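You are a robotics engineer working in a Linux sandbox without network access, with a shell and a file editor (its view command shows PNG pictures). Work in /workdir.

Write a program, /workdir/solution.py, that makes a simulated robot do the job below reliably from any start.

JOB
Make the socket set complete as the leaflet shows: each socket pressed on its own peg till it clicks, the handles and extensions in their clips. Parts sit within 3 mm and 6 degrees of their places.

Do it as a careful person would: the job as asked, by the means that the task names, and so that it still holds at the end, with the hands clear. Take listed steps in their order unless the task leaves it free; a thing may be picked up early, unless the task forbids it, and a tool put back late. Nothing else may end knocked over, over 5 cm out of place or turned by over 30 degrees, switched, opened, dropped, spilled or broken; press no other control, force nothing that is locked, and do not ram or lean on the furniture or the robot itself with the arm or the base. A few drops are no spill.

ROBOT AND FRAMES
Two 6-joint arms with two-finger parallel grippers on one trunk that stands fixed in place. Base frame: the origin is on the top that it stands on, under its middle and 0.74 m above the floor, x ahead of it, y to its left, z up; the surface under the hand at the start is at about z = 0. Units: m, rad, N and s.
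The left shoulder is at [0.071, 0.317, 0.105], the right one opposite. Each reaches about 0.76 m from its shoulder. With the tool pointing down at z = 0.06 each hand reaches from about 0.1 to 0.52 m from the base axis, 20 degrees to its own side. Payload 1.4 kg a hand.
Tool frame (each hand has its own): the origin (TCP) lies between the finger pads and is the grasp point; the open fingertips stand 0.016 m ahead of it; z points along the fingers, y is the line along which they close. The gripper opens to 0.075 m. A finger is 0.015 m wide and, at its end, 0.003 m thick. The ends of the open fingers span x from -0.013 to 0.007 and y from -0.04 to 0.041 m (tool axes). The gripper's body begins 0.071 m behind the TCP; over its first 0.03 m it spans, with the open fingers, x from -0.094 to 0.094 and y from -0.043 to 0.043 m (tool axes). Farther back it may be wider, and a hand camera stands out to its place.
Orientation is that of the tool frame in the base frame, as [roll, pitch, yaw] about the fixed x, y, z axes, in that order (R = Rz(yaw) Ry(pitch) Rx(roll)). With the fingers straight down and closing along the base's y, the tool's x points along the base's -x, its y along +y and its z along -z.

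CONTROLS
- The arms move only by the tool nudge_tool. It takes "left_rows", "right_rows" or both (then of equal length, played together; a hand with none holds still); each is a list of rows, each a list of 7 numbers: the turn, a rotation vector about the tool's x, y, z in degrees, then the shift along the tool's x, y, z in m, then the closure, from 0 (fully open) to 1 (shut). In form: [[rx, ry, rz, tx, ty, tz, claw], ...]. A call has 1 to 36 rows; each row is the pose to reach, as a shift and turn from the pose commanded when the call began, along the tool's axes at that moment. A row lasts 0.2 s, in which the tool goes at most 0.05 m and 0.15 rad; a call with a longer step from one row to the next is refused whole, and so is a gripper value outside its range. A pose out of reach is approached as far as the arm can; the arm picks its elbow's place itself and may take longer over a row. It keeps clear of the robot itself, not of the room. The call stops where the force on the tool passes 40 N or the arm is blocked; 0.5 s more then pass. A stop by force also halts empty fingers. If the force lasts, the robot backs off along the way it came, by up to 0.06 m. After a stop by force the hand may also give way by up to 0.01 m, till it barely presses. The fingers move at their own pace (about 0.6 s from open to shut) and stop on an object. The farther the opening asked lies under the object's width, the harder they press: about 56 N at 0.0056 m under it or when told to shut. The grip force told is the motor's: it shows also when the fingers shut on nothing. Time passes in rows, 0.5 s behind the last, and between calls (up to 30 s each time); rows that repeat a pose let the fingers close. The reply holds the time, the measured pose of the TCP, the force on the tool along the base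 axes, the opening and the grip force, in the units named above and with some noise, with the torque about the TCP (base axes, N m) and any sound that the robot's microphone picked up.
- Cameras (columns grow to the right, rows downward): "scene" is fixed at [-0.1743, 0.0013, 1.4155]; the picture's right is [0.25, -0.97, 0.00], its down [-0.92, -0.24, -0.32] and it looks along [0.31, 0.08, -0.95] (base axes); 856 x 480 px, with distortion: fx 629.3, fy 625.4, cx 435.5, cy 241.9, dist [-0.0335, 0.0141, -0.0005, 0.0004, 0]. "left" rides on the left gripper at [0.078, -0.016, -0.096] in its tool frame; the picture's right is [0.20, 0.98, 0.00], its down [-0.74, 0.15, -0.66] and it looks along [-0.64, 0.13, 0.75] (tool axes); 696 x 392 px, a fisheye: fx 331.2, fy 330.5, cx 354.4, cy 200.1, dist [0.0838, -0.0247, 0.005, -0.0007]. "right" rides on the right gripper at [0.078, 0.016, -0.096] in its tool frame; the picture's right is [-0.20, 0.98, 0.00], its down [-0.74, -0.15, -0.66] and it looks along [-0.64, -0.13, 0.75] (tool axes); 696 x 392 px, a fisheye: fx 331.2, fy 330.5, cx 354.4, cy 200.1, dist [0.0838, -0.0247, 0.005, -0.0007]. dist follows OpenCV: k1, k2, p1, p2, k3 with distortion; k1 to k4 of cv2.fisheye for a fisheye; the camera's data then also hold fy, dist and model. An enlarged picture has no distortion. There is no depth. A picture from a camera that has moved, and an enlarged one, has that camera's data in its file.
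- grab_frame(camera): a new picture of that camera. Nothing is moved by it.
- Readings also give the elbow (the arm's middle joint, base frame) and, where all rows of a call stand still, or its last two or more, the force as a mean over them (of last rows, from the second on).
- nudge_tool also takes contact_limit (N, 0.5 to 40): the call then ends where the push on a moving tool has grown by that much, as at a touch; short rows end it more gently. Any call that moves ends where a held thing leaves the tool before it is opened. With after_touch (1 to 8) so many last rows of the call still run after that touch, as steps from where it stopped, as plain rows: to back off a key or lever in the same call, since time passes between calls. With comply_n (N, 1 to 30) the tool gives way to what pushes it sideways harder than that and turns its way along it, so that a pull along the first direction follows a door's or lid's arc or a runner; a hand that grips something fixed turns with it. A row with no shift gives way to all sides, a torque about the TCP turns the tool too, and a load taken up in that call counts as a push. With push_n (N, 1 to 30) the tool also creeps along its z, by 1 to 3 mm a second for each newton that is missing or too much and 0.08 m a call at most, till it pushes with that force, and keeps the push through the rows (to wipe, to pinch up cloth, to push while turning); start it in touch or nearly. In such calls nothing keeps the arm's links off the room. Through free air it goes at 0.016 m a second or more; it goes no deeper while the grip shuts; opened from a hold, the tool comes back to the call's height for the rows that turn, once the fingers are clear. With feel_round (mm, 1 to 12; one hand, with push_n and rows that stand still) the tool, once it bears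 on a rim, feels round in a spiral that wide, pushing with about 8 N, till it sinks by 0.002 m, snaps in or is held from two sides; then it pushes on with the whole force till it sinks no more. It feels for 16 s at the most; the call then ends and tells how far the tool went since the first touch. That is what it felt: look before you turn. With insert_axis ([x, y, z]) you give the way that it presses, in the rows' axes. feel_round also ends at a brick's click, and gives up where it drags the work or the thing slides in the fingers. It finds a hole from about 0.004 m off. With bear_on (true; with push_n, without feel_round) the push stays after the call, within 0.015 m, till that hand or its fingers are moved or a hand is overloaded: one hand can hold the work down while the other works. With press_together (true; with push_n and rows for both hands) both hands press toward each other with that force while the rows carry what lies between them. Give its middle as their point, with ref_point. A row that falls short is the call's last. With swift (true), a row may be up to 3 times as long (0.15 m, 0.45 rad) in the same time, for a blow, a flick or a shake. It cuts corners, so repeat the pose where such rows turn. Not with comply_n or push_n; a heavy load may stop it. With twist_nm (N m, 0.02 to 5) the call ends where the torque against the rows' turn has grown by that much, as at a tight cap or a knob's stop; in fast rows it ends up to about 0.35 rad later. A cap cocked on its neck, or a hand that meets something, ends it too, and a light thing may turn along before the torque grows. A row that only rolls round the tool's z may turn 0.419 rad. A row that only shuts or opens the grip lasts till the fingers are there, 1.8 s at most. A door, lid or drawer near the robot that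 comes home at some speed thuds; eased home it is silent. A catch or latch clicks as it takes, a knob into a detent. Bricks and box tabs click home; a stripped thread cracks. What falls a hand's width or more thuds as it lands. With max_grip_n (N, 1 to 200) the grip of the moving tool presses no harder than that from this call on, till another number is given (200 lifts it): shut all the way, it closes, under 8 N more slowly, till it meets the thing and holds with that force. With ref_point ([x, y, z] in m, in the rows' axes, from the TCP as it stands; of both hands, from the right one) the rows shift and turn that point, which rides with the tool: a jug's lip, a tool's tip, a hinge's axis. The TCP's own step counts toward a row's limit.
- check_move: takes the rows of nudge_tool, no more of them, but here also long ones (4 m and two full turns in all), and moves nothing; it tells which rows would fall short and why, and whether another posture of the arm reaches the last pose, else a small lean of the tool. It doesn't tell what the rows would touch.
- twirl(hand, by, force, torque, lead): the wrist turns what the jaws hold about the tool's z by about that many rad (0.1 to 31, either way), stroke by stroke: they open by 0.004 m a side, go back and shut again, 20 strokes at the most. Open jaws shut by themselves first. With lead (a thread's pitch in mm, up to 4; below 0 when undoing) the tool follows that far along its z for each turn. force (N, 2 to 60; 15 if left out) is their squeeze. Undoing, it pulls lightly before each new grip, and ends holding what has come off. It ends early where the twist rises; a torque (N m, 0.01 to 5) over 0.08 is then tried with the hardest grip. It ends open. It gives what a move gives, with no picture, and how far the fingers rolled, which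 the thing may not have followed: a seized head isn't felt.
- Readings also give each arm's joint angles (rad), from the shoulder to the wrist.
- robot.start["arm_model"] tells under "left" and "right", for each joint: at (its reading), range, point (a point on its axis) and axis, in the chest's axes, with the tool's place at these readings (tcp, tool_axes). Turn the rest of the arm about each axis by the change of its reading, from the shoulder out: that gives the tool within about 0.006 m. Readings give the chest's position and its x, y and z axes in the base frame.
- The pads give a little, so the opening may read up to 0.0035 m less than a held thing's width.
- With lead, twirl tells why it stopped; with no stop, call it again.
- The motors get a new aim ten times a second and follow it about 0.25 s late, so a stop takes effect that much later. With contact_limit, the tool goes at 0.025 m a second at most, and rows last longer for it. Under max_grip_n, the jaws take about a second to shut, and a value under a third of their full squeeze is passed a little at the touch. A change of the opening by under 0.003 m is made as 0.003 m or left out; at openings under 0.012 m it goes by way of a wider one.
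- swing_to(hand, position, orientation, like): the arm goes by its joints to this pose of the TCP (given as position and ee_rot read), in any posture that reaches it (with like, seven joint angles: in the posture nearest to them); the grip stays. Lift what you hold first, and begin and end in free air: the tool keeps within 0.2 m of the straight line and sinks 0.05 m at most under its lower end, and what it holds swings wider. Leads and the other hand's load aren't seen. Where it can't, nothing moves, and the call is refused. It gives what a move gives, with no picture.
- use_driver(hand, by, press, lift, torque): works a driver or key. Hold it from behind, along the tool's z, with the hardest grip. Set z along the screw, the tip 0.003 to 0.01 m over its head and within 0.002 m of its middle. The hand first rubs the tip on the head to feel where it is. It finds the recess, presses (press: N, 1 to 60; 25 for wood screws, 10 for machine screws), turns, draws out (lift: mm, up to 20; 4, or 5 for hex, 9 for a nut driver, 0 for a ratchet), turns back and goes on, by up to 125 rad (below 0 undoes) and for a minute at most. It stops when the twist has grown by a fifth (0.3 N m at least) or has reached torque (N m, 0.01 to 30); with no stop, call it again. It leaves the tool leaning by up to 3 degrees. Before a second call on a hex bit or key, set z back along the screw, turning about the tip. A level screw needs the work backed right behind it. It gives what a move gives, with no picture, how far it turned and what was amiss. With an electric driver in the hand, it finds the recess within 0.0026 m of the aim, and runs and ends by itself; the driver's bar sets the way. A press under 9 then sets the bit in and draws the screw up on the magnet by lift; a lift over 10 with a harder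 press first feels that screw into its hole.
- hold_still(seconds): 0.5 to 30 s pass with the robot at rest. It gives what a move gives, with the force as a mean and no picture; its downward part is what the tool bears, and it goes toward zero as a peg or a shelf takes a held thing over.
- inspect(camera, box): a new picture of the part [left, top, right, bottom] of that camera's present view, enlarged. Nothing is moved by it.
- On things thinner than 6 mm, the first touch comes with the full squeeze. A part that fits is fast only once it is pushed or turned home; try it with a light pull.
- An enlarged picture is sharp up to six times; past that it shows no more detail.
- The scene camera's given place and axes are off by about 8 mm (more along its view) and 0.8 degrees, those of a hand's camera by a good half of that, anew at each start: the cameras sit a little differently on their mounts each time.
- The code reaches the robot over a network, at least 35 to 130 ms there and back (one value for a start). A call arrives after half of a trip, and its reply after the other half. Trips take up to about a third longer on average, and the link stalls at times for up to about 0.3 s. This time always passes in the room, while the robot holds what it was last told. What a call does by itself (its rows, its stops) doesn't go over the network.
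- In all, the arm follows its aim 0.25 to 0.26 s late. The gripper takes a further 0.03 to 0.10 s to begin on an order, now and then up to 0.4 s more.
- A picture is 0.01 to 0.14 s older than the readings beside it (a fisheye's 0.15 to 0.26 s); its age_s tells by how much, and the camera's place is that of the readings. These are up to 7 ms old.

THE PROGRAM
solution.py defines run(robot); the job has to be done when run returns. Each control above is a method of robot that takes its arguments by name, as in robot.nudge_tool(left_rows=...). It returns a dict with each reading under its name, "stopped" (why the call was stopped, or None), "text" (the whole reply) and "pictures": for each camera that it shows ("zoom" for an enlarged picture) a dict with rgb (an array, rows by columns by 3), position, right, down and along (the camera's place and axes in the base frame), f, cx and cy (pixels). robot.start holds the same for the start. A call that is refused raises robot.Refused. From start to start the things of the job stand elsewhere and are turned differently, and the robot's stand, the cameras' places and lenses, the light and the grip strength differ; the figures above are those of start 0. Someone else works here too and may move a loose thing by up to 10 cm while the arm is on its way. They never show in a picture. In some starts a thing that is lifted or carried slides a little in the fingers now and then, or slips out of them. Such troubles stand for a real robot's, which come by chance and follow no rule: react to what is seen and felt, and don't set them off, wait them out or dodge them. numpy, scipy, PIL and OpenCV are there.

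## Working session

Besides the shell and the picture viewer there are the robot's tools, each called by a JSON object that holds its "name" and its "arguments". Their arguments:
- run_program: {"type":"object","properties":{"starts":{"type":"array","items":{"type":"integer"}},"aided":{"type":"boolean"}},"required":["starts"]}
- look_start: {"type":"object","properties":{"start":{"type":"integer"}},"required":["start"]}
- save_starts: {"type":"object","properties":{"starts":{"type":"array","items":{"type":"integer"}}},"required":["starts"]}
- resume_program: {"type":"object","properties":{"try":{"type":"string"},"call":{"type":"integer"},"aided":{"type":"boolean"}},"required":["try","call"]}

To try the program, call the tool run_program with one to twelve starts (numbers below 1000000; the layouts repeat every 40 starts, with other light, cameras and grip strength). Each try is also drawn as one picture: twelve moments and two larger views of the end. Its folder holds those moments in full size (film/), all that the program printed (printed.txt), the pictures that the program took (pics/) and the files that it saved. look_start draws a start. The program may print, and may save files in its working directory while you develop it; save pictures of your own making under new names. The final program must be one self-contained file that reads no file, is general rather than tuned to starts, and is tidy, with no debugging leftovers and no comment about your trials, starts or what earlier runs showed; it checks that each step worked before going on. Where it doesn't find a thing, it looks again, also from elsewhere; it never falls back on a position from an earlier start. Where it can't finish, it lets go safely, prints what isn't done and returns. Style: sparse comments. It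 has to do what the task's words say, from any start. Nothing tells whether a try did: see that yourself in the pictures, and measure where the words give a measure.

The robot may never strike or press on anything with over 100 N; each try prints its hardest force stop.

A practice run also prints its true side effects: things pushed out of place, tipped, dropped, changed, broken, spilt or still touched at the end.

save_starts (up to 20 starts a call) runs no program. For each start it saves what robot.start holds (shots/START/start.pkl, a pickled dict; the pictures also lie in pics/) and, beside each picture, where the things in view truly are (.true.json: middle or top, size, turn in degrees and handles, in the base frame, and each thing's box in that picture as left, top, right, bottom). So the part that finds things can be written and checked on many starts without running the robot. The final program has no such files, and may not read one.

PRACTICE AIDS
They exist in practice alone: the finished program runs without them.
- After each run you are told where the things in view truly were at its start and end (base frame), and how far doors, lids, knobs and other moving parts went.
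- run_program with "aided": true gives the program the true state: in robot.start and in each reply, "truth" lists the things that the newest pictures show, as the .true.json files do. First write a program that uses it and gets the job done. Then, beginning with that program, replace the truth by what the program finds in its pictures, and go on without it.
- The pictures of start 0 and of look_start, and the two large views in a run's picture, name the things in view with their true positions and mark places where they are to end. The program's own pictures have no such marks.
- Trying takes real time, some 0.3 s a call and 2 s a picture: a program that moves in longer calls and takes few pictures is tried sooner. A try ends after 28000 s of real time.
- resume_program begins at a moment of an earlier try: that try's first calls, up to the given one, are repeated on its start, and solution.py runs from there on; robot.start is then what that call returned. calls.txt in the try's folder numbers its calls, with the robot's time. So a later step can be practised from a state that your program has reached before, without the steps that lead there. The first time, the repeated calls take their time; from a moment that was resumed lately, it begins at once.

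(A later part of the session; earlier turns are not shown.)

```bash
cd /workdir; cat src/e_arm.py src/f_world.py
```

```text
# ---------------------------------------------------------------- an arm

FULL_OPENING = 75 * MM


class Arm:
    """Moves one arm in true poses, making up for its friction and for the errors of its readings."""
    FRICTION = np.array([9, 15, 16, 12, 12, 13]) * 1e-3
    STIFFNESS = np.array([80, 80, 80, 10, 10, 10])
    PLAY = np.array([3.2, 1.4, 1.1, 2.6, 3.6, 6.2]) * 1e-3
    # Spread of the errors: twist of the base, joint offsets, twist of the camera's mount.
    SPREAD = np.array([25, 25, 8, 20, 20, 25, 5, 20, 20, 70, 30, 60, 2, 2, 7, 6, 6, 6]) * 1e-3
    REPEATABILITY = np.array([0.5, 0.5, 0.5, 2.7, 2.7, 2.7]) * 1e-3

    def __init__(self, robot, hand):
        self.robot, self.hand, self.reply = robot, hand, robot.start
        self.side = 1 if hand == 'left' else -1
        model = robot.start['arm_model'][hand]
        self.read_base = shift(np.add([*model['point'][0][:2], model['point'][1][2]], robot.start['chest position']))
        self.read_mount = inv(self.read_pose()) @ camera_pose(robot.start['pictures'][hand])
        self.lens = View(robot.start['pictures'][hand])
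        self.gain = np.ones(3, np.float32)
        self.errors = np.zeros(len(self.SPREAD))
        self.sightings = []
        self.refused = []
        self.aim, self.aim_known = self.joints, False
        self.edges = np.array([-self.FRICTION, self.FRICTION])
        self.opening = FULL_OPENING
        self.held = None
        self.hold = None
        self.width = 0.0
        self.clicked = False

    def reading(self, name):
        return self.reply[f'{self.hand}_{name}']

    def read_pose(self):
        T = shift(self.reading('position'))
        T[:3, :3] = Rotation.from_euler('xyz', self.reading('ee_rot')).as_matrix()
        return T

    @property
    def joints(self):
        return inverse(inv(self.read_base) @ self.read_pose())

    @property
    def base(self):
        return self.read_base @ untwist(self.errors[:6])

    @property
    def mount(self):
        return self.read_mount @ untwist(self.errors[12:])

    @property
    def pose(self):
        return self.pose_for(self.with_play(self.joints))

    @property
    def parking(self):
        return inverse(downward([0.16, 0, 0.05], 0, 0.06)) - self.errors[6:12]

    def with_play(self, q):
        return q + self.PLAY * np.tanh((q - self.aim) / 0.003)

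    def pose_for(self, q):
        return self.base @ forward(q + self.errors[6:12])

    def joints_for(self, T):
        return inverse(inv(self.base) @ T) - self.errors[6:12]

    def reaches(self, T, room=0.05):
        q = self.joints_for(T)
        return np.minimum(joint_room(q), joint_room(q + self.errors[6:12])) > room

    # -- seeing

    def look(self, box=None):
        if box is None:
            view = View(self.robot.grab_frame(camera=self.hand)['pictures'][self.hand])
        else:
            view = View(self.robot.inspect(camera=self.hand, box=[int(b) for b in box])['pictures']['zoom'])
        view.joints = self.with_play(inverse(inv(self.read_base) @ view.read_pose @ inv(self.read_mount)))
        view.opening = self.reading('gripper_width')
        return self.place_view(view)

    def place_view(self, view):
        view.tool = self.pose_for(view.joints)
        view.pose = view.tool @ self.mount
        view.gain = self.gain
        view.codes = view.backdrop = np.where(hand_cover(view), np.int32(-1), colour_codes(view.smooth(0.6)))
        return view

    def calibrate(self, q, camera, information):
        """Adds a measured camera pose and fits the arm's errors to all of them."""
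        covariance = inv(information + np.eye(6)) + np.diag(self.REPEATABILITY ** 2)
        self.sightings.append((q, camera, np.linalg.cholesky(inv(covariance)).T))
        joints, cameras, weights = map(np.array, zip(*self.sightings))

        def misses(e):
            tools = self.read_base @ untwist(e[:6]) @ forward(joints + e[6:12])
            miss = twist(inv(tools) @ cameras @ inv(self.read_mount @ untwist(e[12:])))
            return np.r_[(weights @ miss[..., None]).ravel(), e / self.SPREAD]

        self.errors = least_squares(misses, self.errors, loss='huber', f_scale=2.5, x_scale=self.SPREAD).x

    # -- moving

    def command(self, control, **arguments):
        try:
            self.reply = getattr(self.robot, control)(**arguments)
        except self.robot.Refused as refusal:
            raise Trouble(f'the {self.hand} arm refused a move: {refusal}') from None
        self.clicked |= any('snap' in line or 'click' in line for line in self.reply['text'].splitlines() if 'heard' in line)
        if self.held and self.reading('gripper_width') < self.width - 4 * MM or 'left the tool' in (self.reply['stopped'] or ''):
            self.aim, self.aim_known = self.joints, False
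            part, self.held = self.held, None
            if part:
                part.pose = self.pose @ self.hold
                part.lose()
            raise Trouble(f'something slipped out of the {self.hand} hand')

    def resync(self, rise=0.0):
        """Commands an absolute pose, for when the commanded pose is not known."""
        T = shift(Z * rise) @ self.read_pose()
        self.command('swing_to', hand=self.hand, position=T[:3, 3].tolist(), like=self.reading('joint angles'),
                     orientation=Rotation.from_matrix(T[:3, :3]).as_euler('xyz').tolist())
        self.aim, self.aim_known = inverse(inv(self.read_base) @ T), not self.reply['stopped']

    def send(self, aims, opening=None):
        """Plays joint aims as rows, split so that no row and no call is too long."""
        self.opening = self.opening if opening is None else opening
        rows = [self.aim]
        for aim in np.clip(aims, LOWEST + 0.002, HIGHEST - 0.002):
            step = twist(inv(forward(rows[-1])) @ forward(aim))
            count = int(max(norm(step[:3]) / 0.04, norm(step[3:]) / 0.125)) + 1
            rows.extend(np.linspace(rows[-1], aim, count + 1)[1:])
        for first in range(1, len(rows), 36):
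            chunk = np.array(rows[first:first + 36])
            moves = twist(inv(forward(self.aim)) @ forward(chunk))
            table = np.c_[moves[:, 3:] / DEG, moves[:, :3], np.full(len(chunk), 1 - self.opening / FULL_OPENING)]
            self.command('nudge_tool', **{f'{self.hand}_rows': table.tolist()})
            self.aim = chunk[-1]
            guarded = "robot's body" in self.reply['text']
            if guarded:
                self.refused.append(chunk[abs(chunk - self.joints).max(1).argmin()])
            if guarded or self.reply['stopped'] or abs(self.joints - self.aim).max() > 0.25:
                self.aim, self.aim_known = self.joints, False
                raise Trouble(f'the {self.hand} arm stopped: {self.reply["stopped"] or "short of its aim"}')

    def yielding(self, q, point, force):
        """How far the joints give way to a force on a point of the tool."""
        frames = joint_frames(q)
        point = at(frames[-1], point)
        torques = [frame[:3, :3] @ axis @ np.cross(point - frame[:3, 3], force) for frame, axis in zip(frames, AXES)]
        return np.array(torques) / self.STIFFNESS

    def sag(self, q):
        if self.held is None:
            return np.zeros(6)
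        return self.yielding(q, at(self.hold, Z * self.held.balance), -Z * self.held.weight)

    def follow(self, path, opening=None, learn=True):
        """Leads each joint by its friction and its load, so that the arm itself passes through the path."""
        aims, rest, lead = [], self.with_play(self.joints), np.zeros(6)
        ahead = self.aim - rest + self.sag(rest)
        for q in path:
            moving = abs(q - rest) > 0.002
            lead = np.where(moving, np.sign(q - rest), lead)
            rest = np.where(moving, q, rest)
            ahead = np.where(lead, np.where(lead > 0, self.edges[1], self.edges[0]) + lead * self.PLAY, ahead)
            aims.append(rest + ahead - self.sag(q))
        self.send(aims + aims[-1:], opening)
        if learn:
            lag = np.clip(rest + lead * self.PLAY - self.joints, -0.02, 0.02)
            self.edges += 0.5 * lag * np.array([lead < 0, lead > 0])

    def line(self, goal, step=0.015, learn=True):
        """Moves the tool along a straight line."""
        start = self.pose
        move = twist(inv(start) @ goal)
        count = int(max(norm(move[:3]) / step, norm(move[3:]) / 0.08)) + 1
        parts = np.r_[np.arange(1, count), count - 0.3, count] / count
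        path = self.joints_for(start @ untwist(np.outer(parts, move)))
        if joint_room(path[-1]) < 0:
            raise Trouble(f'a pose is out of reach for the {self.hand} arm')
        self.follow(path, learn=learn)

    def settle(self, goal, point, tolerance, tries=5):
        """Repeats the move until a point of the tool is near enough to where the goal has it."""
        for _ in range(tries):
            self.line(goal)
            miss = at(self.pose, point) - at(goal, point)
            note('     in', miss / MM)
            if norm(miss * [1, 1, 0.6]) < tolerance:
                break

    def swing(self, waypoints, opening=None):
        """Moves joint by joint through the waypoints."""
        path = [self.joints]
        for q in waypoints:
            span = max(abs(q - path[-1]).max() / 0.08, norm((forward(q) - forward(path[-1]))[:3, 3]) / 0.03)
            count = int(span) + 1
            path.extend(path[-1] + np.outer(np.r_[np.arange(1, count), count - 0.3, count] / count, q - path[-1]))
        self.follow(path[1:], opening)

    def push(self, point, force):
        """Presses a point of the tool straight down from where it stands, by aiming past it."""
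        q = self.joints_for(raised(self.pose, -3 * MM))
        way = q - self.with_play(self.joints)
        lead = np.where(way > 0, self.edges[1], self.edges[0]) * (abs(way) > 0.002)
        try:
            self.send([q + lead - self.sag(q) + self.yielding(q, point, -Z * force)] * 2)
        except Trouble:
            if self.held is None or not self.clicked:
                raise

    def relax(self):
        """Stops pressing on whatever the tool touches, so that the hand stays still when it opens."""
        self.send([self.joints + self.edges.mean(0)] * 2)

    def set_opening(self, opening):
        self.send([self.aim] * 3, opening)


# ---------------------------------------------------------------- clearance and routes

def hand_spheres(opening):
    """The gripper as rows of x, y, z and radius in the tool's frame."""
    rows = []
    for z in (16, 10, 4, -2, -10, -20, -30, -42, -54):
        back = np.interp(z, [-54, -49, -39, -20, 1, 16], [-97, -80, -60, -40, -20, -6])
        thick = np.interp(z, [-54, -30, -10, 16], [22, 14, 7, 3])
        for x in np.linspace(back, 7, int((7 - back) / (7 if z > -15 else 16)) + 2):
            rows += [(x, side * (opening / 2 / MM + y), z, 0) for side in (-1, 1) for y in (0, thick)]
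    rows += [(x, y, -78, 16) for x in np.linspace(-86, 0, 6) for y in np.linspace(-34, 34, 5)]
    rows += [(x, y, -108, 21) for x in (30, 58, 86) for y in (-18, 18)]
    rows += [(-44, 0, z, 32) for z in (-110, -140, -170)]
    return np.array(rows) * MM


def outlines(view, solids):
    """The outlines of convex solids, given by their points, that lie before the camera."""
    return [cv2.convexHull((view.project(points) + 0.5).clip(-5e3, 5e3).astype(np.int32))
            for points in solids if ((points - view.eye) @ view.pose[:3, 2]).min() > 0]


def silhouette(view, solids, grow):
    mask = np.zeros(view.size[::-1], np.uint8)
    for polygon in outlines(view, solids):
        cv2.fillConvexPoly(mask, polygon, 1)
    return cv2.dilate(mask, np.ones((2 * grow + 1,) * 2, np.uint8)) > 0


def hand_cover(view):
    """The pixels of a hand camera's view that its own fingers cover, and the picture's border."""
    points = hand_spheres(view.opening)[:, :3]
    solids = [points[(side * points[:, 1] > 0) & (points[:, 2] > low) & (points[:, 2] < high)]
              for side in (-1, 1) for low, high in ((-0.021, 0.02), (-0.06, -0.019))]
    solids.append(grid([-0.09, 0.007], np.linspace(-0.045, 0.045, 5), [-0.064, -0.075]))
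    mask = silhouette(view, [apply(view.tool, solid) for solid in solids], 4)
    return np.pad(mask[3:-3, 3:-3], 3, constant_values=True)


def cylinder(radius, heights):
    return on_side(range(0, 360, 20), radius, heights)


def part_solids(part, pose):
    """The part as short cylinders, each with its colour."""
    return [(colour, apply(pose, cylinder(r, z))) for z0, z1, r, colour in part.sections
            for ends in [np.linspace(z0, z1, int((z1 - z0) / 0.04) + 2)] for z in zip(ends, ends[1:])]


def tiles(pose, low, high, heights):
    """A flat box in pieces that are small enough to stay convex in a fisheye's picture."""
    counts = np.ceil((high - low) / 0.065)
    size = (high - low) / counts
    return [apply(pose, grid([x, x + size[0]], [y, y + size[1]], heights)) for x, y in low + grid(*map(np.arange, counts)) * size]


def part_surface(part):
    return np.array([(r * np.cos(a), r * np.sin(a), z) for z0, z1, r, _ in part.sections
                     for z, a in grid(np.linspace(z0, z1, int((z1 - z0) / 0.015) + 2), np.arange(8) * np.pi / 4)])


# Spheres of the links as joint frame, x, y, z and radius.
LINK_SPHERES = ([(1, 0, 0, z, 40) for z in range(120, 240, 36)] + [(2, 0, 0, 0, 50), (2, -48, 0, 0, 46)]
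                + [(2, -60, 0, z, 36) for z in range(40, 220, 42)]
                + [(3, 0, 0, 0, 44), (3, 0, 0, 74, 38), (3, -38, 0, 74, 40), (3, -72, 0, 74, 40)])
LINK_RADII = np.array([row[4] for row in LINK_SPHERES]) * MM


def link_centres(arm, q):
    frames = [arm.base @ frame for frame in joint_frames(q + arm.errors[6:12])[:4]]
    return np.stack([at(frames[j], np.array(p) * MM) for j, *p, _ in LINK_SPHERES], -2)


def gaps(points, centres, radii):
    """Distance from each point to the nearest of the spheres."""
    squares = (points ** 2).sum(-1)[..., None] + (centres ** 2).sum(-1)[:, None] - 2 * points @ centres.swapaxes(1, 2)
    return (np.sqrt(np.maximum(squares, 0)) - radii).min(-1)


@dataclass
class Obstacle:
    """A box, or a cylinder about z, given by its middle's pose and half sizes, and the room to leave around it."""
    pose: np.ndarray
    half: np.ndarray
    room: float

    def distance(self, points):
        local = abs((points - self.pose[:3, 3]) @ self.pose[:3, :3])
        if len(self.half) == 2:
            local = np.stack([np.hypot(local[..., 0], local[..., 1]), local[..., 2]], -1)
        beyond = local - self.half
        return norm(np.maximum(beyond, 0), axis=-1) + np.minimum(beyond.max(-1), 0) - self.room


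def part_obstacles(part, pose, room):
    return [Obstacle(pose @ shift(Z * (z0 + z1) / 2), np.array([r, (z1 - z0) / 2]), room)
            for z0, z1, r, _ in part.sections]


def rounded_box(x, z, *sizes):
    return Obstacle(shift([x * MM, 0, z * MM]), np.multiply(sizes[:3], MM), sizes[3] * MM)


def guard_slack(q, opening, side, load):
    """Room from the hand and its load to the arm's own foot and upper arm, as the robot's guard reckons it."""
    y = opening / 2 / MM
    half = np.array([(-1, y - 2, -3, 15), (-35, y - 3, -59, 32), (0, y + 16, -55, 14), (-55, 31, -77, 17), (-5, 38, -75, 9), (-47, 6, -177, 32)])
    spheres = np.vstack([np.vstack([half, half * [1, -1, 1, 1], (84, -19 * side, -112, 18), (73, 0, -111, 3)]) * MM, load])
    frames = joint_frames(q)
    points = apply(frames[-1], spheres[:, :3])
    turned = apply(inv(frames[1]), points)
    distances = [rounded_box(-3, -77, 20, 83, 24, 21).distance(points), rounded_box(-9, 22, 8, 0, 23, 46).distance(turned),
                 rounded_box(-15, 115, 30, 9, 144, 18).distance(turned)]
    return (distances - spheres[:, 3]).min((0, 2)) - 5 * MM


TABLE_HALF_WIDTH = 0.615
TABLE = np.array([[-0.04, -0.6], [0.66, 0.6]])
PARKED_HAND = np.array([(x, 0, z) for x in (-0.06, 0, 0.06) for z in (-0.02, -0.09)])


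class World:
    """What is known to stand where."""

    def __init__(self, arms):
        self.arms = arms
        self.parts = make_parts()
        self.holder = None
        self.table_middle = None
        self.leaflet = None

    def home(self, part):
        return self.holder @ part.home

    @property
    def pole(self):
        return np.mean([(a.base @ inv(a.read_base))[:3, 3] for a in self.arms], 0) * [1, 1, 0]

    def fixtures(self):
        """Tall things, which the whole arm has to avoid."""
        foot, width = self.holder @ shift(Y * (HOLDER_HALF[1] - 0.01)), 0.7
        if self.leaflet is not None:
            foot, width = self.leaflet, LEAFLET_SIZE[0]
        sheet = foot @ about(X, LEAFLET_LEAN) @ shift([0, LEAFLET_SIZE[1] / 2, -0.08])
        wall = shift([0, self.table_middle[1] - TABLE_HALF_WIDTH - 1, 0])
        return [Obstacle(sheet, np.r_[width / 2, LEAFLET_SIZE[1] / 2, 0.08], 0.01),
                Obstacle(shift(self.pole), np.array([0.05, 0.06]), 0.0),
                Obstacle(shift(self.pole) @ about(Y, -0.18), np.array([0.038, 1.0]), 0.0), Obstacle(wall, np.array([3.0, 1.0, 3.0]), 0.0)]

    def obstacles(self, without=(), wary=False):
        """Low things, which only the hand can meet. If wary, a part that is missing may stand anywhere."""
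        floor = TALLEST * (wary and any(part.pose is None for part in self.parts))
        found = [Obstacle(shift(Z * (floor - 1)), np.ones(3), -4 * MM),
                 Obstacle(self.holder @ shift(Z * PLATE / 2), np.r_[HOLDER_HALF, PLATE / 2], -2 * MM)]
        for a in self.arms:
            foot = shift(a.base[:3, 3] * [1, 1, 0])
            found += [Obstacle(foot, np.array([0.042, 0.1]), 0.0), Obstacle(foot, np.array([0.037, 0.102, 0.003]), -4 * MM)]
        for part in self.parts:
            if part.pose is not None and part not in without:
                found += part_obstacles(part, part.pose, 0.0 if part.seated else 2 * MM)
            found += [Obstacle(self.holder @ shift(middle), half, 0.0) for middle, half in part.mounts]
        return found

    def slack(self, arm, q, opening, without=(), wary=False):
        """Least distance from the arm at each of the joint poses q to anything else, up to 0.05 m."""
        load = np.pad(apply(arm.hold, part_surface(arm.held)), ((0, 0), (0, 1))) if arm.held else np.zeros((0, 4))
        spheres = np.vstack([hand_spheres(opening), load])
        tools = arm.pose_for(q)
        points, radii = apply(tools, spheres[:, :3]), spheres[:, 3]
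        least = np.full(len(q), 0.05)
        fixtures = self.fixtures()
        obstacles = fixtures + self.obstacles([*without, arm.held], wary)
        for group in (spheres[:, 2] < -0.025, spheres[:, 2] >= -0.025):
            some, sizes = points[:, group], radii[group]
            middles = some.mean(1)
            extent = (norm(some[0] - middles[0], axis=1) + sizes).max()
            for obstacle in obstacles:
                near = obstacle.distance(middles) - extent < least
                if near.any():
                    least[near] = np.minimum(least[near], (obstacle.distance(some[near]) - sizes).min(1))
        links = link_centres(arm, q)
        for fixture in fixtures:
            least = np.minimum(least, (fixture.distance(links) - LINK_RADII).min(1))
        outer = (radii > 0) | (np.arange(len(radii)) % 7 == 0)
        mine, sizes = points[:, outer], radii[outer]
        least = np.minimum(least, guard_slack(q, opening, arm.side, load))
        other = next(a for a in self.arms if a is not arm)
        theirs = np.vstack([link_centres(other, other.parking), apply(other.pose_for(other.parking), PARKED_HAND)])
        mine, sizes = np.concatenate([mine, links], 1), np.r_[sizes, LINK_RADII]
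        least = np.minimum(least, (gaps(mine, theirs[None], 0.065) - sizes).min(1))
        for refused in arm.refused:
            least[abs(q - refused).max(1) < 0.06] = -0.01
        return least

    def neighbours(self, part, reach):
        """The loose parts within reach of this one, nearest first."""
        surface = apply(part.pose, part_surface(part))
        gap = {other: min(thing.distance(surface).min() for thing in part_obstacles(other, other.pose, 0))
               for other in self.parts if other is not part and other.pose is not None and not other.seated}
        return sorted((other for other in gap if gap[other] < reach), key=gap.get)

    def spots(self, centre=None, radius=2.0):
        """Points of the table in front of the leaflet, within a circle."""
        spots = grid(np.arange(-0.03, 0.66, 0.004), self.table_middle[1] + np.arange(-0.6, 0.6, 0.004), [0])
        spots = spots[(abs(apply(inv(self.leaflet), spots)[:, :2] - [0, 0.09]) > [LEAFLET_SIZE[0] / 2, 0.09]).any(1)]
        return spots if centre is None else spots[norm((spots - centre)[:, :2], axis=1) < radius]

    def free(self, spots):
        """Those of the spots on which nothing is known to stand."""
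        free = (abs(apply(inv(self.holder), spots)[:, :2]) > HOLDER_HALF).any(1)
        for part in self.parts:
            if part.pose is not None and not part.seated:
                for thing in part_obstacles(part, part.pose, 6 * MM):
                    free &= thing.distance(spots + Z * thing.pose[2, 3]) > 0
        return spots[free]

    def hidden(self, eyes, points):
        """Whether the leaflet lies between each eye and each point."""
        if self.leaflet is None:
            return np.zeros((len(eyes), len(points)), bool)
        to_sheet = inv(self.leaflet @ about(X, LEAFLET_LEAN))
        a, b = apply(to_sheet, eyes)[:, None], apply(to_sheet, points)[None]
        crossing = a + (b - a) * (a[..., 2:] / (a[..., 2:] - b[..., 2:] + 1e-9))
        return (a[..., 2] * b[..., 2] < 0) & (abs(crossing[..., 0]) < LEAFLET_SIZE[0] / 2)

    def route(self, arm, goal, opening, rng, margin=0.018):
        """Joint waypoints to the goal that keep clear of everything."""
        start = arm.joints

        def slack(q):
            return self.slack(arm, q, max(opening, arm.width if arm.held else arm.opening), wary=True)

        ends = slack(np.array([start, goal]))

        def clear(a, b):
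            q = np.linspace(a, b, int(abs(b - a).max() / 0.06) + 2)
            tools = arm.pose_for(q)[:, :3, 3]
            need = margin
            for end, room in zip((start, goal), ends):
                need = np.minimum(need, room - 0.002 + 0.2 * norm(tools - arm.pose_for(end)[:3, 3], axis=1))
            return bool((slack(q) > need).all())

        if clear(start, goal):
            return [goal]
        for rise in (0.02, 0.04, 0.065, 0.1):
            a, b = (q - np.eye(6)[1] * rise / norm(forward(q)[:2, 3]) for q in (start, goal))
            if min(joint_room(a), joint_room(b)) > 0.03 and clear(a, b) and clear(start, a) and clear(b, goal):
                return [a, b, goal]
        vias = start + np.clip(rng.uniform(-0.3, 1.3, (500, 1)), 0, 1) * (goal - start)
        vias[:, 1:5] += rng.random((500, 1)) * (arm.parking - vias)[:, 1:5]
        vias += rng.normal(0, 1, (500, 6)) * rng.uniform(0.02, 0.4, (500, 1))
        vias = vias[(joint_room(vias) > 0.05) & (abs(vias[:, 1:4].sum(1) - np.pi) < 0.9)]
        vias = vias[slack(vias) > margin]
        vias = vias[np.argsort(norm(vias - start, axis=1) + norm(vias - goal, axis=1))]
        outward, inward = [], []
        for via in vias:
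            first, last = clear(start, via), clear(via, goal)
            if first and last:
                return [via, goal]
            outward += [via] * first
            inward += [via] * last
            pairs = [(via, q) for q in inward[-6:]] * first + [(q, via) for q in outward[-6:]] * last
            for pair in pairs:
                if clear(*pair):
                    return [*pair, goal]
        if margin > 0.008:
            return self.route(arm, goal, opening, rng, 0.6 * margin)
        raise Trouble(f'no clear route for the {arm.hand} arm')
```

```bash
cd /workdir; cat src/f_zstray.py src/g_plan.py
```

```text
# ---------------------------------------------------------------- a dropped part, in any pose

SHEEN = 35


def scenery(world, without):
    """The known things as (colour, points of a convex piece): first what lies flat, then what stands up."""
    holder = world.holder
    flat = [('table', piece) for piece in tiles(shift(Y * holder[1, 3]), *TABLE, [0])]
    flat += [('rim', piece) for piece in tiles(holder, -HOLDER_HALF, HOLDER_HALF, [0, RIM_TOP])]
    flat += [('plate', piece) for piece in tiles(holder, RIM_WIDTH - HOLDER_HALF, HOLDER_HALF - RIM_WIDTH, [RIM_TOP])]
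    flat += [(None, piece) for lean in (0, LEAFLET_LEAN)
             for piece in tiles(world.leaflet @ about(X, lean), LEAFLET_SIZE * [-0.51, 0], LEAFLET_SIZE * [0.51, 0.7], [0])]
    flat += [('bar' if colour == 'steel' else colour, apply(holder, grid([u0 * MM, u1 * MM], np.array([v - width / 2, v + width / 2]) * MM, [PLATE])))
             for u0, u1, v, width, colour in PRINTED_BARS]
    flat += [('bar', apply(holder @ shift(np.r_[PRINTED_DISC[:2], 0] * MM), cylinder(PRINTED_DISC[2] * MM, [PLATE])))]
    flat += [(None, apply(shift(arm.base[:3, 3] * [1, 1, 0]), grid([-0.04, 0.04], [-0.105, 0.105], [0]))) for arm in world.arms]
    standing = [(None, place * [1, 1, 0] + cylinder(0.05, [0, 0.1])) for place in [world.pole] + [arm.base[:3, 3] for arm in world.arms]]
    for part in world.parts:
        home = world.home(part)
        if isinstance(part, Socket):
            ring = max(part.top_radius, 11 * MM) + 0.7 * MM
            flat += [('steel', apply(home, grid([-9 * MM, 9 * MM], -ring - np.array([4, 13]) * MM, [0]))),
                     (part.colour, apply(home, cylinder(ring + 1.5 * MM, [0]))), ('plate', apply(home, cylinder(ring - 1.5 * MM, [0])))]
            standing += [(part.colour, apply(home, cylinder(PEG_RADIUS, [0, PEG_TOP - PLATE])))] * (not part.seated)
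        else:
            standing += [('clip', apply(holder, middle + half * grid(*[[-1, 1]] * 3))) for middle, half in part.mounts]
        if part is not without and part.pose is not None:
            standing += part_solids(part, part.pose)
    return flat, standing


def account_for(view, flat, standing):
    """Notes for each pixel how far off the nearest known thing is, and how well the known things explain its colour."""
    names = [None, *SHADES]
    labels = np.zeros(view.codes.shape, np.uint8)
    view.depth = np.full(view.codes.shape, 9, np.float32)
    distances = [norm(points.mean(0) - view.eye) for _, points in standing]
    for distance, (colour, points) in [(9, piece) for piece in flat] + sorted(zip(distances, standing), key=lambda item: -item[0]):
        for polygon in outlines(view, [points]):
            cv2.fillConvexPoly(labels, polygon, names.index('metal' if colour == 'steel' else colour))
            cv2.fillConvexPoly(view.depth, polygon, distance)
    view.explained = np.zeros(view.codes.shape, np.float32)
    for label in np.unique(labels):
        near = cv2.dilate(np.uint8(labels == label), np.ones((5, 5), np.uint8))
        view.explained = np.fmax(view.explained, near * (likeness(names[label], SHEEN)[view.codes] if label else 1))
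    view.explained = cv2.morphologyEx(view.explained, cv2.MORPH_CLOSE, np.ones((3, 3), np.uint8))


def skin(part):
    """Samples of the side that faces x and of both ends, as points, normals, areas and colours."""
    samples = []
    for z0, z1, r, colour in part.sections:
        count = int((z1 - z0) / (part.length / 14 + 3 * MM)) + 1
        for point in on_side([-70, -36, 0, 36, 70], r, z0 + (np.arange(count) + 0.5) * (z1 - z0) / count):
            samples.append((point, point * [1, 1, 0] / r, 0.63 * r * (z1 - z0) / count, 'metal' if (z0, colour) == (0, 'black') else colour or 'steel'))
    for way, z, (_, _, r, colour) in ((-1, 0, part.sections[0]), (1, part.length, part.sections[-1])):
        samples += [(point, way * Z, 0.5 * r * r, colour or 'steel') for point in on_side(range(0, 360, 60), 0.75 * r, [z])]
    return [np.array(column) for column in zip(*samples)]


def evidence(part, poses, views):
    """How much that is otherwise unexplained the part accounts for at each pose, and how much of it is seen there."""
    points, normals, areas, colours = skin(part)
    total, seen = np.zeros((2, len(poses)))
    middles = at(poses, Z * part.length / 2)
    for view in views:
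        near = nearness(view, middles) * view.inside(view.project(middles), -60)
        k = np.flatnonzero(near)
        eyes = ((view.eye - middles[k])[:, None] @ poses[k, :3, :3])[:, 0]
        frames = poses[k] @ about(Z, np.arctan2(eyes[:, 1], eyes[:, 0]))
        places, outward = apply(frames, points), normals @ frames[:, :3, :3].swapaxes(1, 2)
        distance = norm(view.eye - places, axis=-1)
        sight = (view.eye - places) / distance[..., None]
        facing = (sight * outward).sum(-1)
        x, y = np.moveaxis(np.clip(view.project(places) + 0.5, 0, view.size - 1).astype(int), -1, 0)
        codes, like = view.codes[y, x], np.zeros(x.shape)
        for colour in set(colours):
            like[:, colours == colour] = likeness('metal' if colour == 'steel' else colour, SHEEN)[codes[:, colours == colour]]
        # Steel mirrors its surroundings, except where it mirrors the sky.
        sure = np.where(colours == 'steel', np.clip(2 * (2 * facing * outward[..., 2] - sight[..., 2]) + 0.5, 0, 1), 1)
        weight = near[k, None] * np.maximum(facing, 0) * areas * (codes >= 0) * (distance < view.depth[y, x])
        total[k] += np.nansum(weight * (like * (1 - view.explained[y, x]) - sure * (0.5 * (1 - like) + 0.1 * (colours == 'steel'))), 1)
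        seen[k] += weight.sum(1)
    return total, seen


def grounded(world, part, poses):
    """The poses, moved to rest on the table, or to lie at most a little above the holder's plate."""
    heights, radii = np.array([(z, r) for z0, z1, r, _ in part.sections for z in (z0, z1)]).T
    rings = apply(poses, np.outer(heights, Z))
    outside = (abs(apply(inv(world.holder), rings)[..., :2]) - HOLDER_HALF).max(-1)
    gap = (rings[..., 2] - radii * norm(poses[:, None, :2, 2], axis=-1) - PLATE * (outside < 0)).min(1)
    return raised(poses, np.clip(gap, 0, 0.05 * (outside.min(1) < 0)) - gap)


def refine(world, part, poses, views, rng, spreads, free=1.0):
    """Breeds the best pose from the given ones."""
    centre = shift(Z * part.length / 2)
    for spread in spreads:
        best = poses[np.argsort(-evidence(part, poses, views)[0])[:int(8 + 15000 * spread)]]
        middles = np.repeat(best, 12, 0) @ centre
        moves = rng.normal(0, spread, (len(middles), 6)) * free * np.repeat([1, 2 / part.length], 3)
        middles[:, :3, :3] = turn(moves[:, 3:])[:, :3, :3] @ middles[:, :3, :3]
        poses = np.vstack([best, grounded(world, part, shift(moves[:, :3]) @ middles @ inv(centre))])
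    return poses[evidence(part, poses, views)[0].argmax()]


def seek(world, part, views, spots, rng):
    """The likeliest pose of the part above the spots, as (score, pose)."""
    things = scenery(world, part)
    points = (spots[:, None] + np.outer([0.012, 0.024, 0.036, 0.048, 0.06], Z)).reshape(-1, 3)
    strange, count = np.zeros((2, len(points)))
    for view in views:
        account_for(view, *things)
        x, y = np.clip(view.project(points) + 0.5, 0, view.size - 1).astype(int).T
        like = np.max([likeness(colour, SHEEN)[view.codes] for colour in ('metal', part.key[3])], 0)
        weight = nearness(view, points) * (view.codes[y, x] >= 0) * (norm(points - view.eye, axis=1) < view.depth[y, x])
        strange += weight * cv2.blur(np.nan_to_num(like) * (1 - view.explained), (7, 7))[y, x]
        count += weight
    seeds = points[rng.choice(np.argsort(-strange / (count + 1))[:300], 9000)]
    yaw, pitch, along = rng.uniform([-np.pi, -1, 0.15], [np.pi, 1, 0.85], (len(seeds), 3)).T
    pitch = np.pi / 2 + pitch * (np.pi / 2 if isinstance(part, Socket) else 0.4)
    poses = shift(seeds) @ about(Z, yaw) @ about(Y, pitch) @ shift(-np.outer(along, Z * part.length))
    centre = shift(Z * part.length / 2)
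    pose = refine(world, part, grounded(world, part, poses), views, rng, np.geomspace(6 * MM, 1.5 * MM, 7))
    turns = np.array([0 * X, 2 * X, X, -X, Y, -Y][:6 if isinstance(part, Socket) else 2]) * np.pi / 2
    poses = np.array([refine(world, part, start[None], views, rng, np.geomspace(3 * MM, 0.5 * MM, 10))
                      for start in grounded(world, part, pose @ centre @ turn(turns) @ inv(centre))])
    total, seen = evidence(part, poses, views)
    best = total.argmax()
    note('  seek', part.name, 100 * total / (seen + part.length * part.radius), at(poses[best], centre[:3, 3]) / MM, poses[best, :3, 2])
    return total[best] / (seen[best] + part.length * part.radius), poses[best]


# ---------------------------------------------------------------- grasps

TIP = 16 * MM
HOVER = 40 * MM
TIGHT = -10  # merits below this are of grasps that may brush something
HOVER_EYE = np.array([0.078, 0, -0.136])


def raised(T, height):
    return shift(np.multiply.outer(height, Z)) @ T


def hovering(arm, T, height=HOVER):
    """The tool's pose so high above T. Fingers that point at the arm's own foot also draw back from it."""
    back = -T[..., :3, 2] * [1, 1, 0]
    inward = (back * unit((T - arm.base)[..., :3, 3] * [1, 1, 0])).sum(-1, keepdims=True)
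    return shift(np.asarray(height)[..., None] * (Z + back * np.clip((inward - 0.42) / 0.1, 0, 1))) @ T


@dataclass
class Grasp:
    hold: np.ndarray  # the part's pose in the tool's frame
    width: float
    cost: float


def tool_grasps(part):
    grips = np.r_[part.grips, part.balance + np.arange(-40, 41, 10) * MM] if part.stray else part.grips
    grips = [z for z in grips if any(z0 + 5 * MM < z < z1 - 5 * MM and colour for z0, z1, _, colour in part.sections)]
    found = []
    for along, flip, tilt, roll in grid(grips, [0, np.pi], np.array([0, 15, 28]) * DEG, np.array([0, -12, 12]) * DEG):
        radius = part.radius_at(along)
        beyond = at(part.rest, Z * along)[2] - 6 * MM * tilt - abs(roll) * (radius + 6 * MM) - 0.5 * MM
        tool = (about(Z, roll) @ shift(Z * along) @ about(Y, -np.pi / 2) @ about(Z, flip)
                @ shift(Z * min(beyond, 11 * MM)) @ about(Y, -tilt) @ shift(-Z * TIP))
        sights = unit(apply(inv(tool), [Z * corners[0, 0] for _, corners in part.borders]) - HOVER_EYE)
        steepness = ((1 - (sights @ tool[2, :3]) ** 2) ** 2 * (sights[:, 0] < -0.2)).max()
        cost = 100 * abs(along - part.balance) if part.stray else 5 * (1 - steepness)
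        found.append(Grasp(inv(tool), 2 * radius, 12 * abs(roll) + 3 * abs(tilt - 10 * DEG) + cost))
    return found


def socket_grasps(part, leans):
    """Grasps at the given angles between the fingers and the way from the socket's top to its foot."""
    narrow = part.top_radius < part.sections[0][2] and not part.deep
    found = []
    for lean in np.multiply(leans, DEG):
        if abs(np.sin(lean)) > 0.85:
            places = [10 * MM] if narrow else np.arange(max(part.balance, 30 * MM) - 10 * MM * part.deep, part.length - 7 * MM, 10 * MM)
            offsets = [(along, 0, depth, 300 * (8 * MM - depth)) for along, depth in grid(places, [4 * MM, 8 * MM])]
        else:
            along = 12 * MM if abs(lean) > 2 else part.length - (13 if narrow else 17) * MM
            offsets = [(along, -6 * MM * min(np.sin(lean), 0), 0, 4 * abs(np.arctan(np.tan(lean)) - 15 * DEG))]
        for along, aside, depth, cost in offsets:
            tool = shift(Z * along) @ about(Y, np.pi - lean) @ shift([aside, 0, depth - TIP])
            found.append(Grasp(inv(tool), 2 * part.radius_at(along), cost))
    return found


def present_stance(part):
    """The part's present way of resting on the table, and the grasps for moving it so."""
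    if isinstance(part, Tool):
        return part.rest, tool_grasps(part)
    if not part.toppled:
        return part.rest, socket_grasps(part, [-45, -36, -24, -12, 0, 10, 20, 30, 40])
    if part.pose[2, 2] < -0.7:
        return part.upside_down, socket_grasps(part, [-170, -160, 170])
    return part.on_its_side, socket_grasps(part, [-140, -115, -90, -65, -45, 45, 65, 90, 115, 140])


def next_stance(part):
    """The way of resting that rights a toppled socket by one step, and the grasps for turning it so."""
    leans = np.array([-50, -44, -38, -25, 25, 38, 44, 50])
    if part.pose[2, 2] < -0.7:
        return part.on_its_side, socket_grasps(part, np.sign(leans) * 180 - leans)
    edge = shift(X * part.sections[0][2])
    return edge @ about(Y, 8 * DEG) @ inv(edge), socket_grasps(part, leans)


def approaches(world, arm, part, pose, grasps, spare):
    """For each grasp, the merit and the pose of the best tool pose for the part at this place."""
    spins = np.arange(36 if isinstance(part, Socket) else 1) * 10 * DEG
    tools = (pose @ about(Z, spins))[None] @ inv(np.array([grasp.hold for grasp in grasps]))[:, None]
    merits = np.full(tools.shape[:2], -np.inf)
    possible = (tools[..., 2, 2] < -0.5) & arm.reaches(raised(tools, -4 * MM)) & arm.reaches(hovering(arm, tools))
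    widths = np.array([grasp.width for grasp in grasps])
    for width in set(widths[possible.any(1)]):
        chosen = possible & (widths == width)[:, None]
        q = arm.joints_for(hovering(arm, tools[chosen], [[0], [0.012], [0.025], [HOVER]]))
        slack = world.slack(arm, q.reshape(-1, 6), width + spare, without=[part]).reshape(4, -1).min(0)
        strain = (2 * abs(q[0, :, 4]) + 0.7 * q[0, :, 5] ** 2 + 10 * np.maximum(0.2 - joint_room(q).min(0), 0))
        merit = 6 + np.minimum(slack, 9 * MM) / MM - strain
        merits[chosen] = np.select([slack > 1.5 * MM, slack > -4.5 * MM], [merit, 2 * (slack / MM + TIGHT) + merit], -np.inf)
    best = merits.argmax(1)
    return merits[np.arange(len(best)), best], tools[np.arange(len(best)), best]


TAKING_SPARE = 13 * MM
LEAVING_SPARE = 7 * MM


def options(world, part, pose, grasps, spare=TAKING_SPARE):
    return {arm: approaches(world, arm, part, pose, grasps, spare) for arm in world.arms}


@dataclass
class Leg:
    """One carry of a part by one arm."""
    merit: float = -np.inf
    part: Part = None
    arm: Arm = None
    grasp: Grasp = None
    source: np.ndarray = None
    target: np.ndarray = None
    rest: np.ndarray = None  # the part's pose at the end, if that is not its home


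def best_of(legs):
    return max([Leg(), *legs], key=lambda leg: leg.merit)


def best_leg(part, grasps, sources, targets, rest=None):
    legs = []
    for arm in sources:
        merits = np.minimum(sources[arm][0], targets[arm][0]) - [grasp.cost for grasp in grasps]
        k = merits.argmax()
        legs.append(Leg(merits[k], part, arm, grasps[k], sources[arm][1][k], targets[arm][1][k], rest))
    return best_of(legs)


def resting_places(world, part, stance, rng, count):
    """Free poses on the table where the part can be set down for a new grip."""
    x, y, yaw = rng.uniform([0.13, -0.45, -np.pi], [0.45, 0.45, np.pi], (1500, 3)).T
    poses = shift(np.c_[x, y + world.table_middle[1], 0 * x]) @ about(Z, yaw) @ shift(
        -at(stance, Z * part.length / 2) * [1, 1, 0]) @ stance
    axis = apply(poses, np.outer(np.linspace(0, part.length, 6), Z))
    things = world.fixtures() + world.obstacles([part])[1:]
    room = np.min([thing.distance(axis).min(1) for thing in things], 0) - part.radius
    reach = np.array([norm(axis.mean(1) - arm.base[:3, 3], axis=1) for arm in world.arms])
    ends = [part.pose, world.home(part)][:1 + (not part.toppled)]
    needed = np.argmin([norm(at(T, Z * part.length / 2) - [arm.base[:3, 3] for arm in world.arms], axis=1) for T in ends], 1)
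    awkward = abs(reach[needed] - 0.32).max(0) + np.maximum(0.06 - room, 0) * 2 + 0.04 * rng.random(len(x))
    return poses[room > 0.02][np.argsort(awkward[room > 0.02])[:count]]


def plan_shift(world, part, rng, worth, to_beat=-np.inf):
    """The best carry to a free place on the table; worth tells how good a place is to go on from."""
    stance, grasps = present_stance(part)
    sources = options(world, part, part.pose, grasps)
    best, limit = Leg(), best_leg(part, grasps, sources, sources).merit
    if limit > to_beat:
        for tried, pose in enumerate(resting_places(world, part, stance, rng, 40)):
            leg = best_leg(part, grasps, sources, options(world, part, pose, grasps), pose)
            if leg.merit > best.merit:
                leg.merit = min(leg.merit, worth(pose))
                best = best_of([best, leg])
            if best.merit > min(limit, 10) - 0.25 * tried:
                break
    return best if best.merit > to_beat else Leg()


def plan_leg(world, part, rng, whim):
    """The next carry: of the part to its goal, else to a better place to go on from, else of a neighbour out of its way."""
    if part.stray:
        stance, grasps = next_stance(part) if part.toppled else present_stance(part)
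        goals = [(pose, options(world, part, pose, grasps)) for pose in resting_places(world, part, stance, rng, 24)]
    else:
        grasps = present_stance(part)[1]
        goals = [(None, options(world, part, world.home(part), grasps, LEAVING_SPARE))]
    for grasp in grasps:
        grasp.cost += whim * rng.random()

    def onward(pose):
        sources = options(world, part, pose, grasps)
        return best_of(best_leg(part, grasps, sources, targets, rest) for rest, targets in goals)

    best = onward(part.pose)
    if best.merit < 6:
        best = best_of([best, plan_shift(world, part, rng, lambda pose: onward(pose).merit, best.merit + 3)])
    for neighbour in world.neighbours(part, 0.07):
        if best.merit < TIGHT:
            best = best_of([best, plan_shift(world, neighbour, rng, lambda pose: 100 * norm(pose[:3, 3] - part.middle), TIGHT)])
    return best
```

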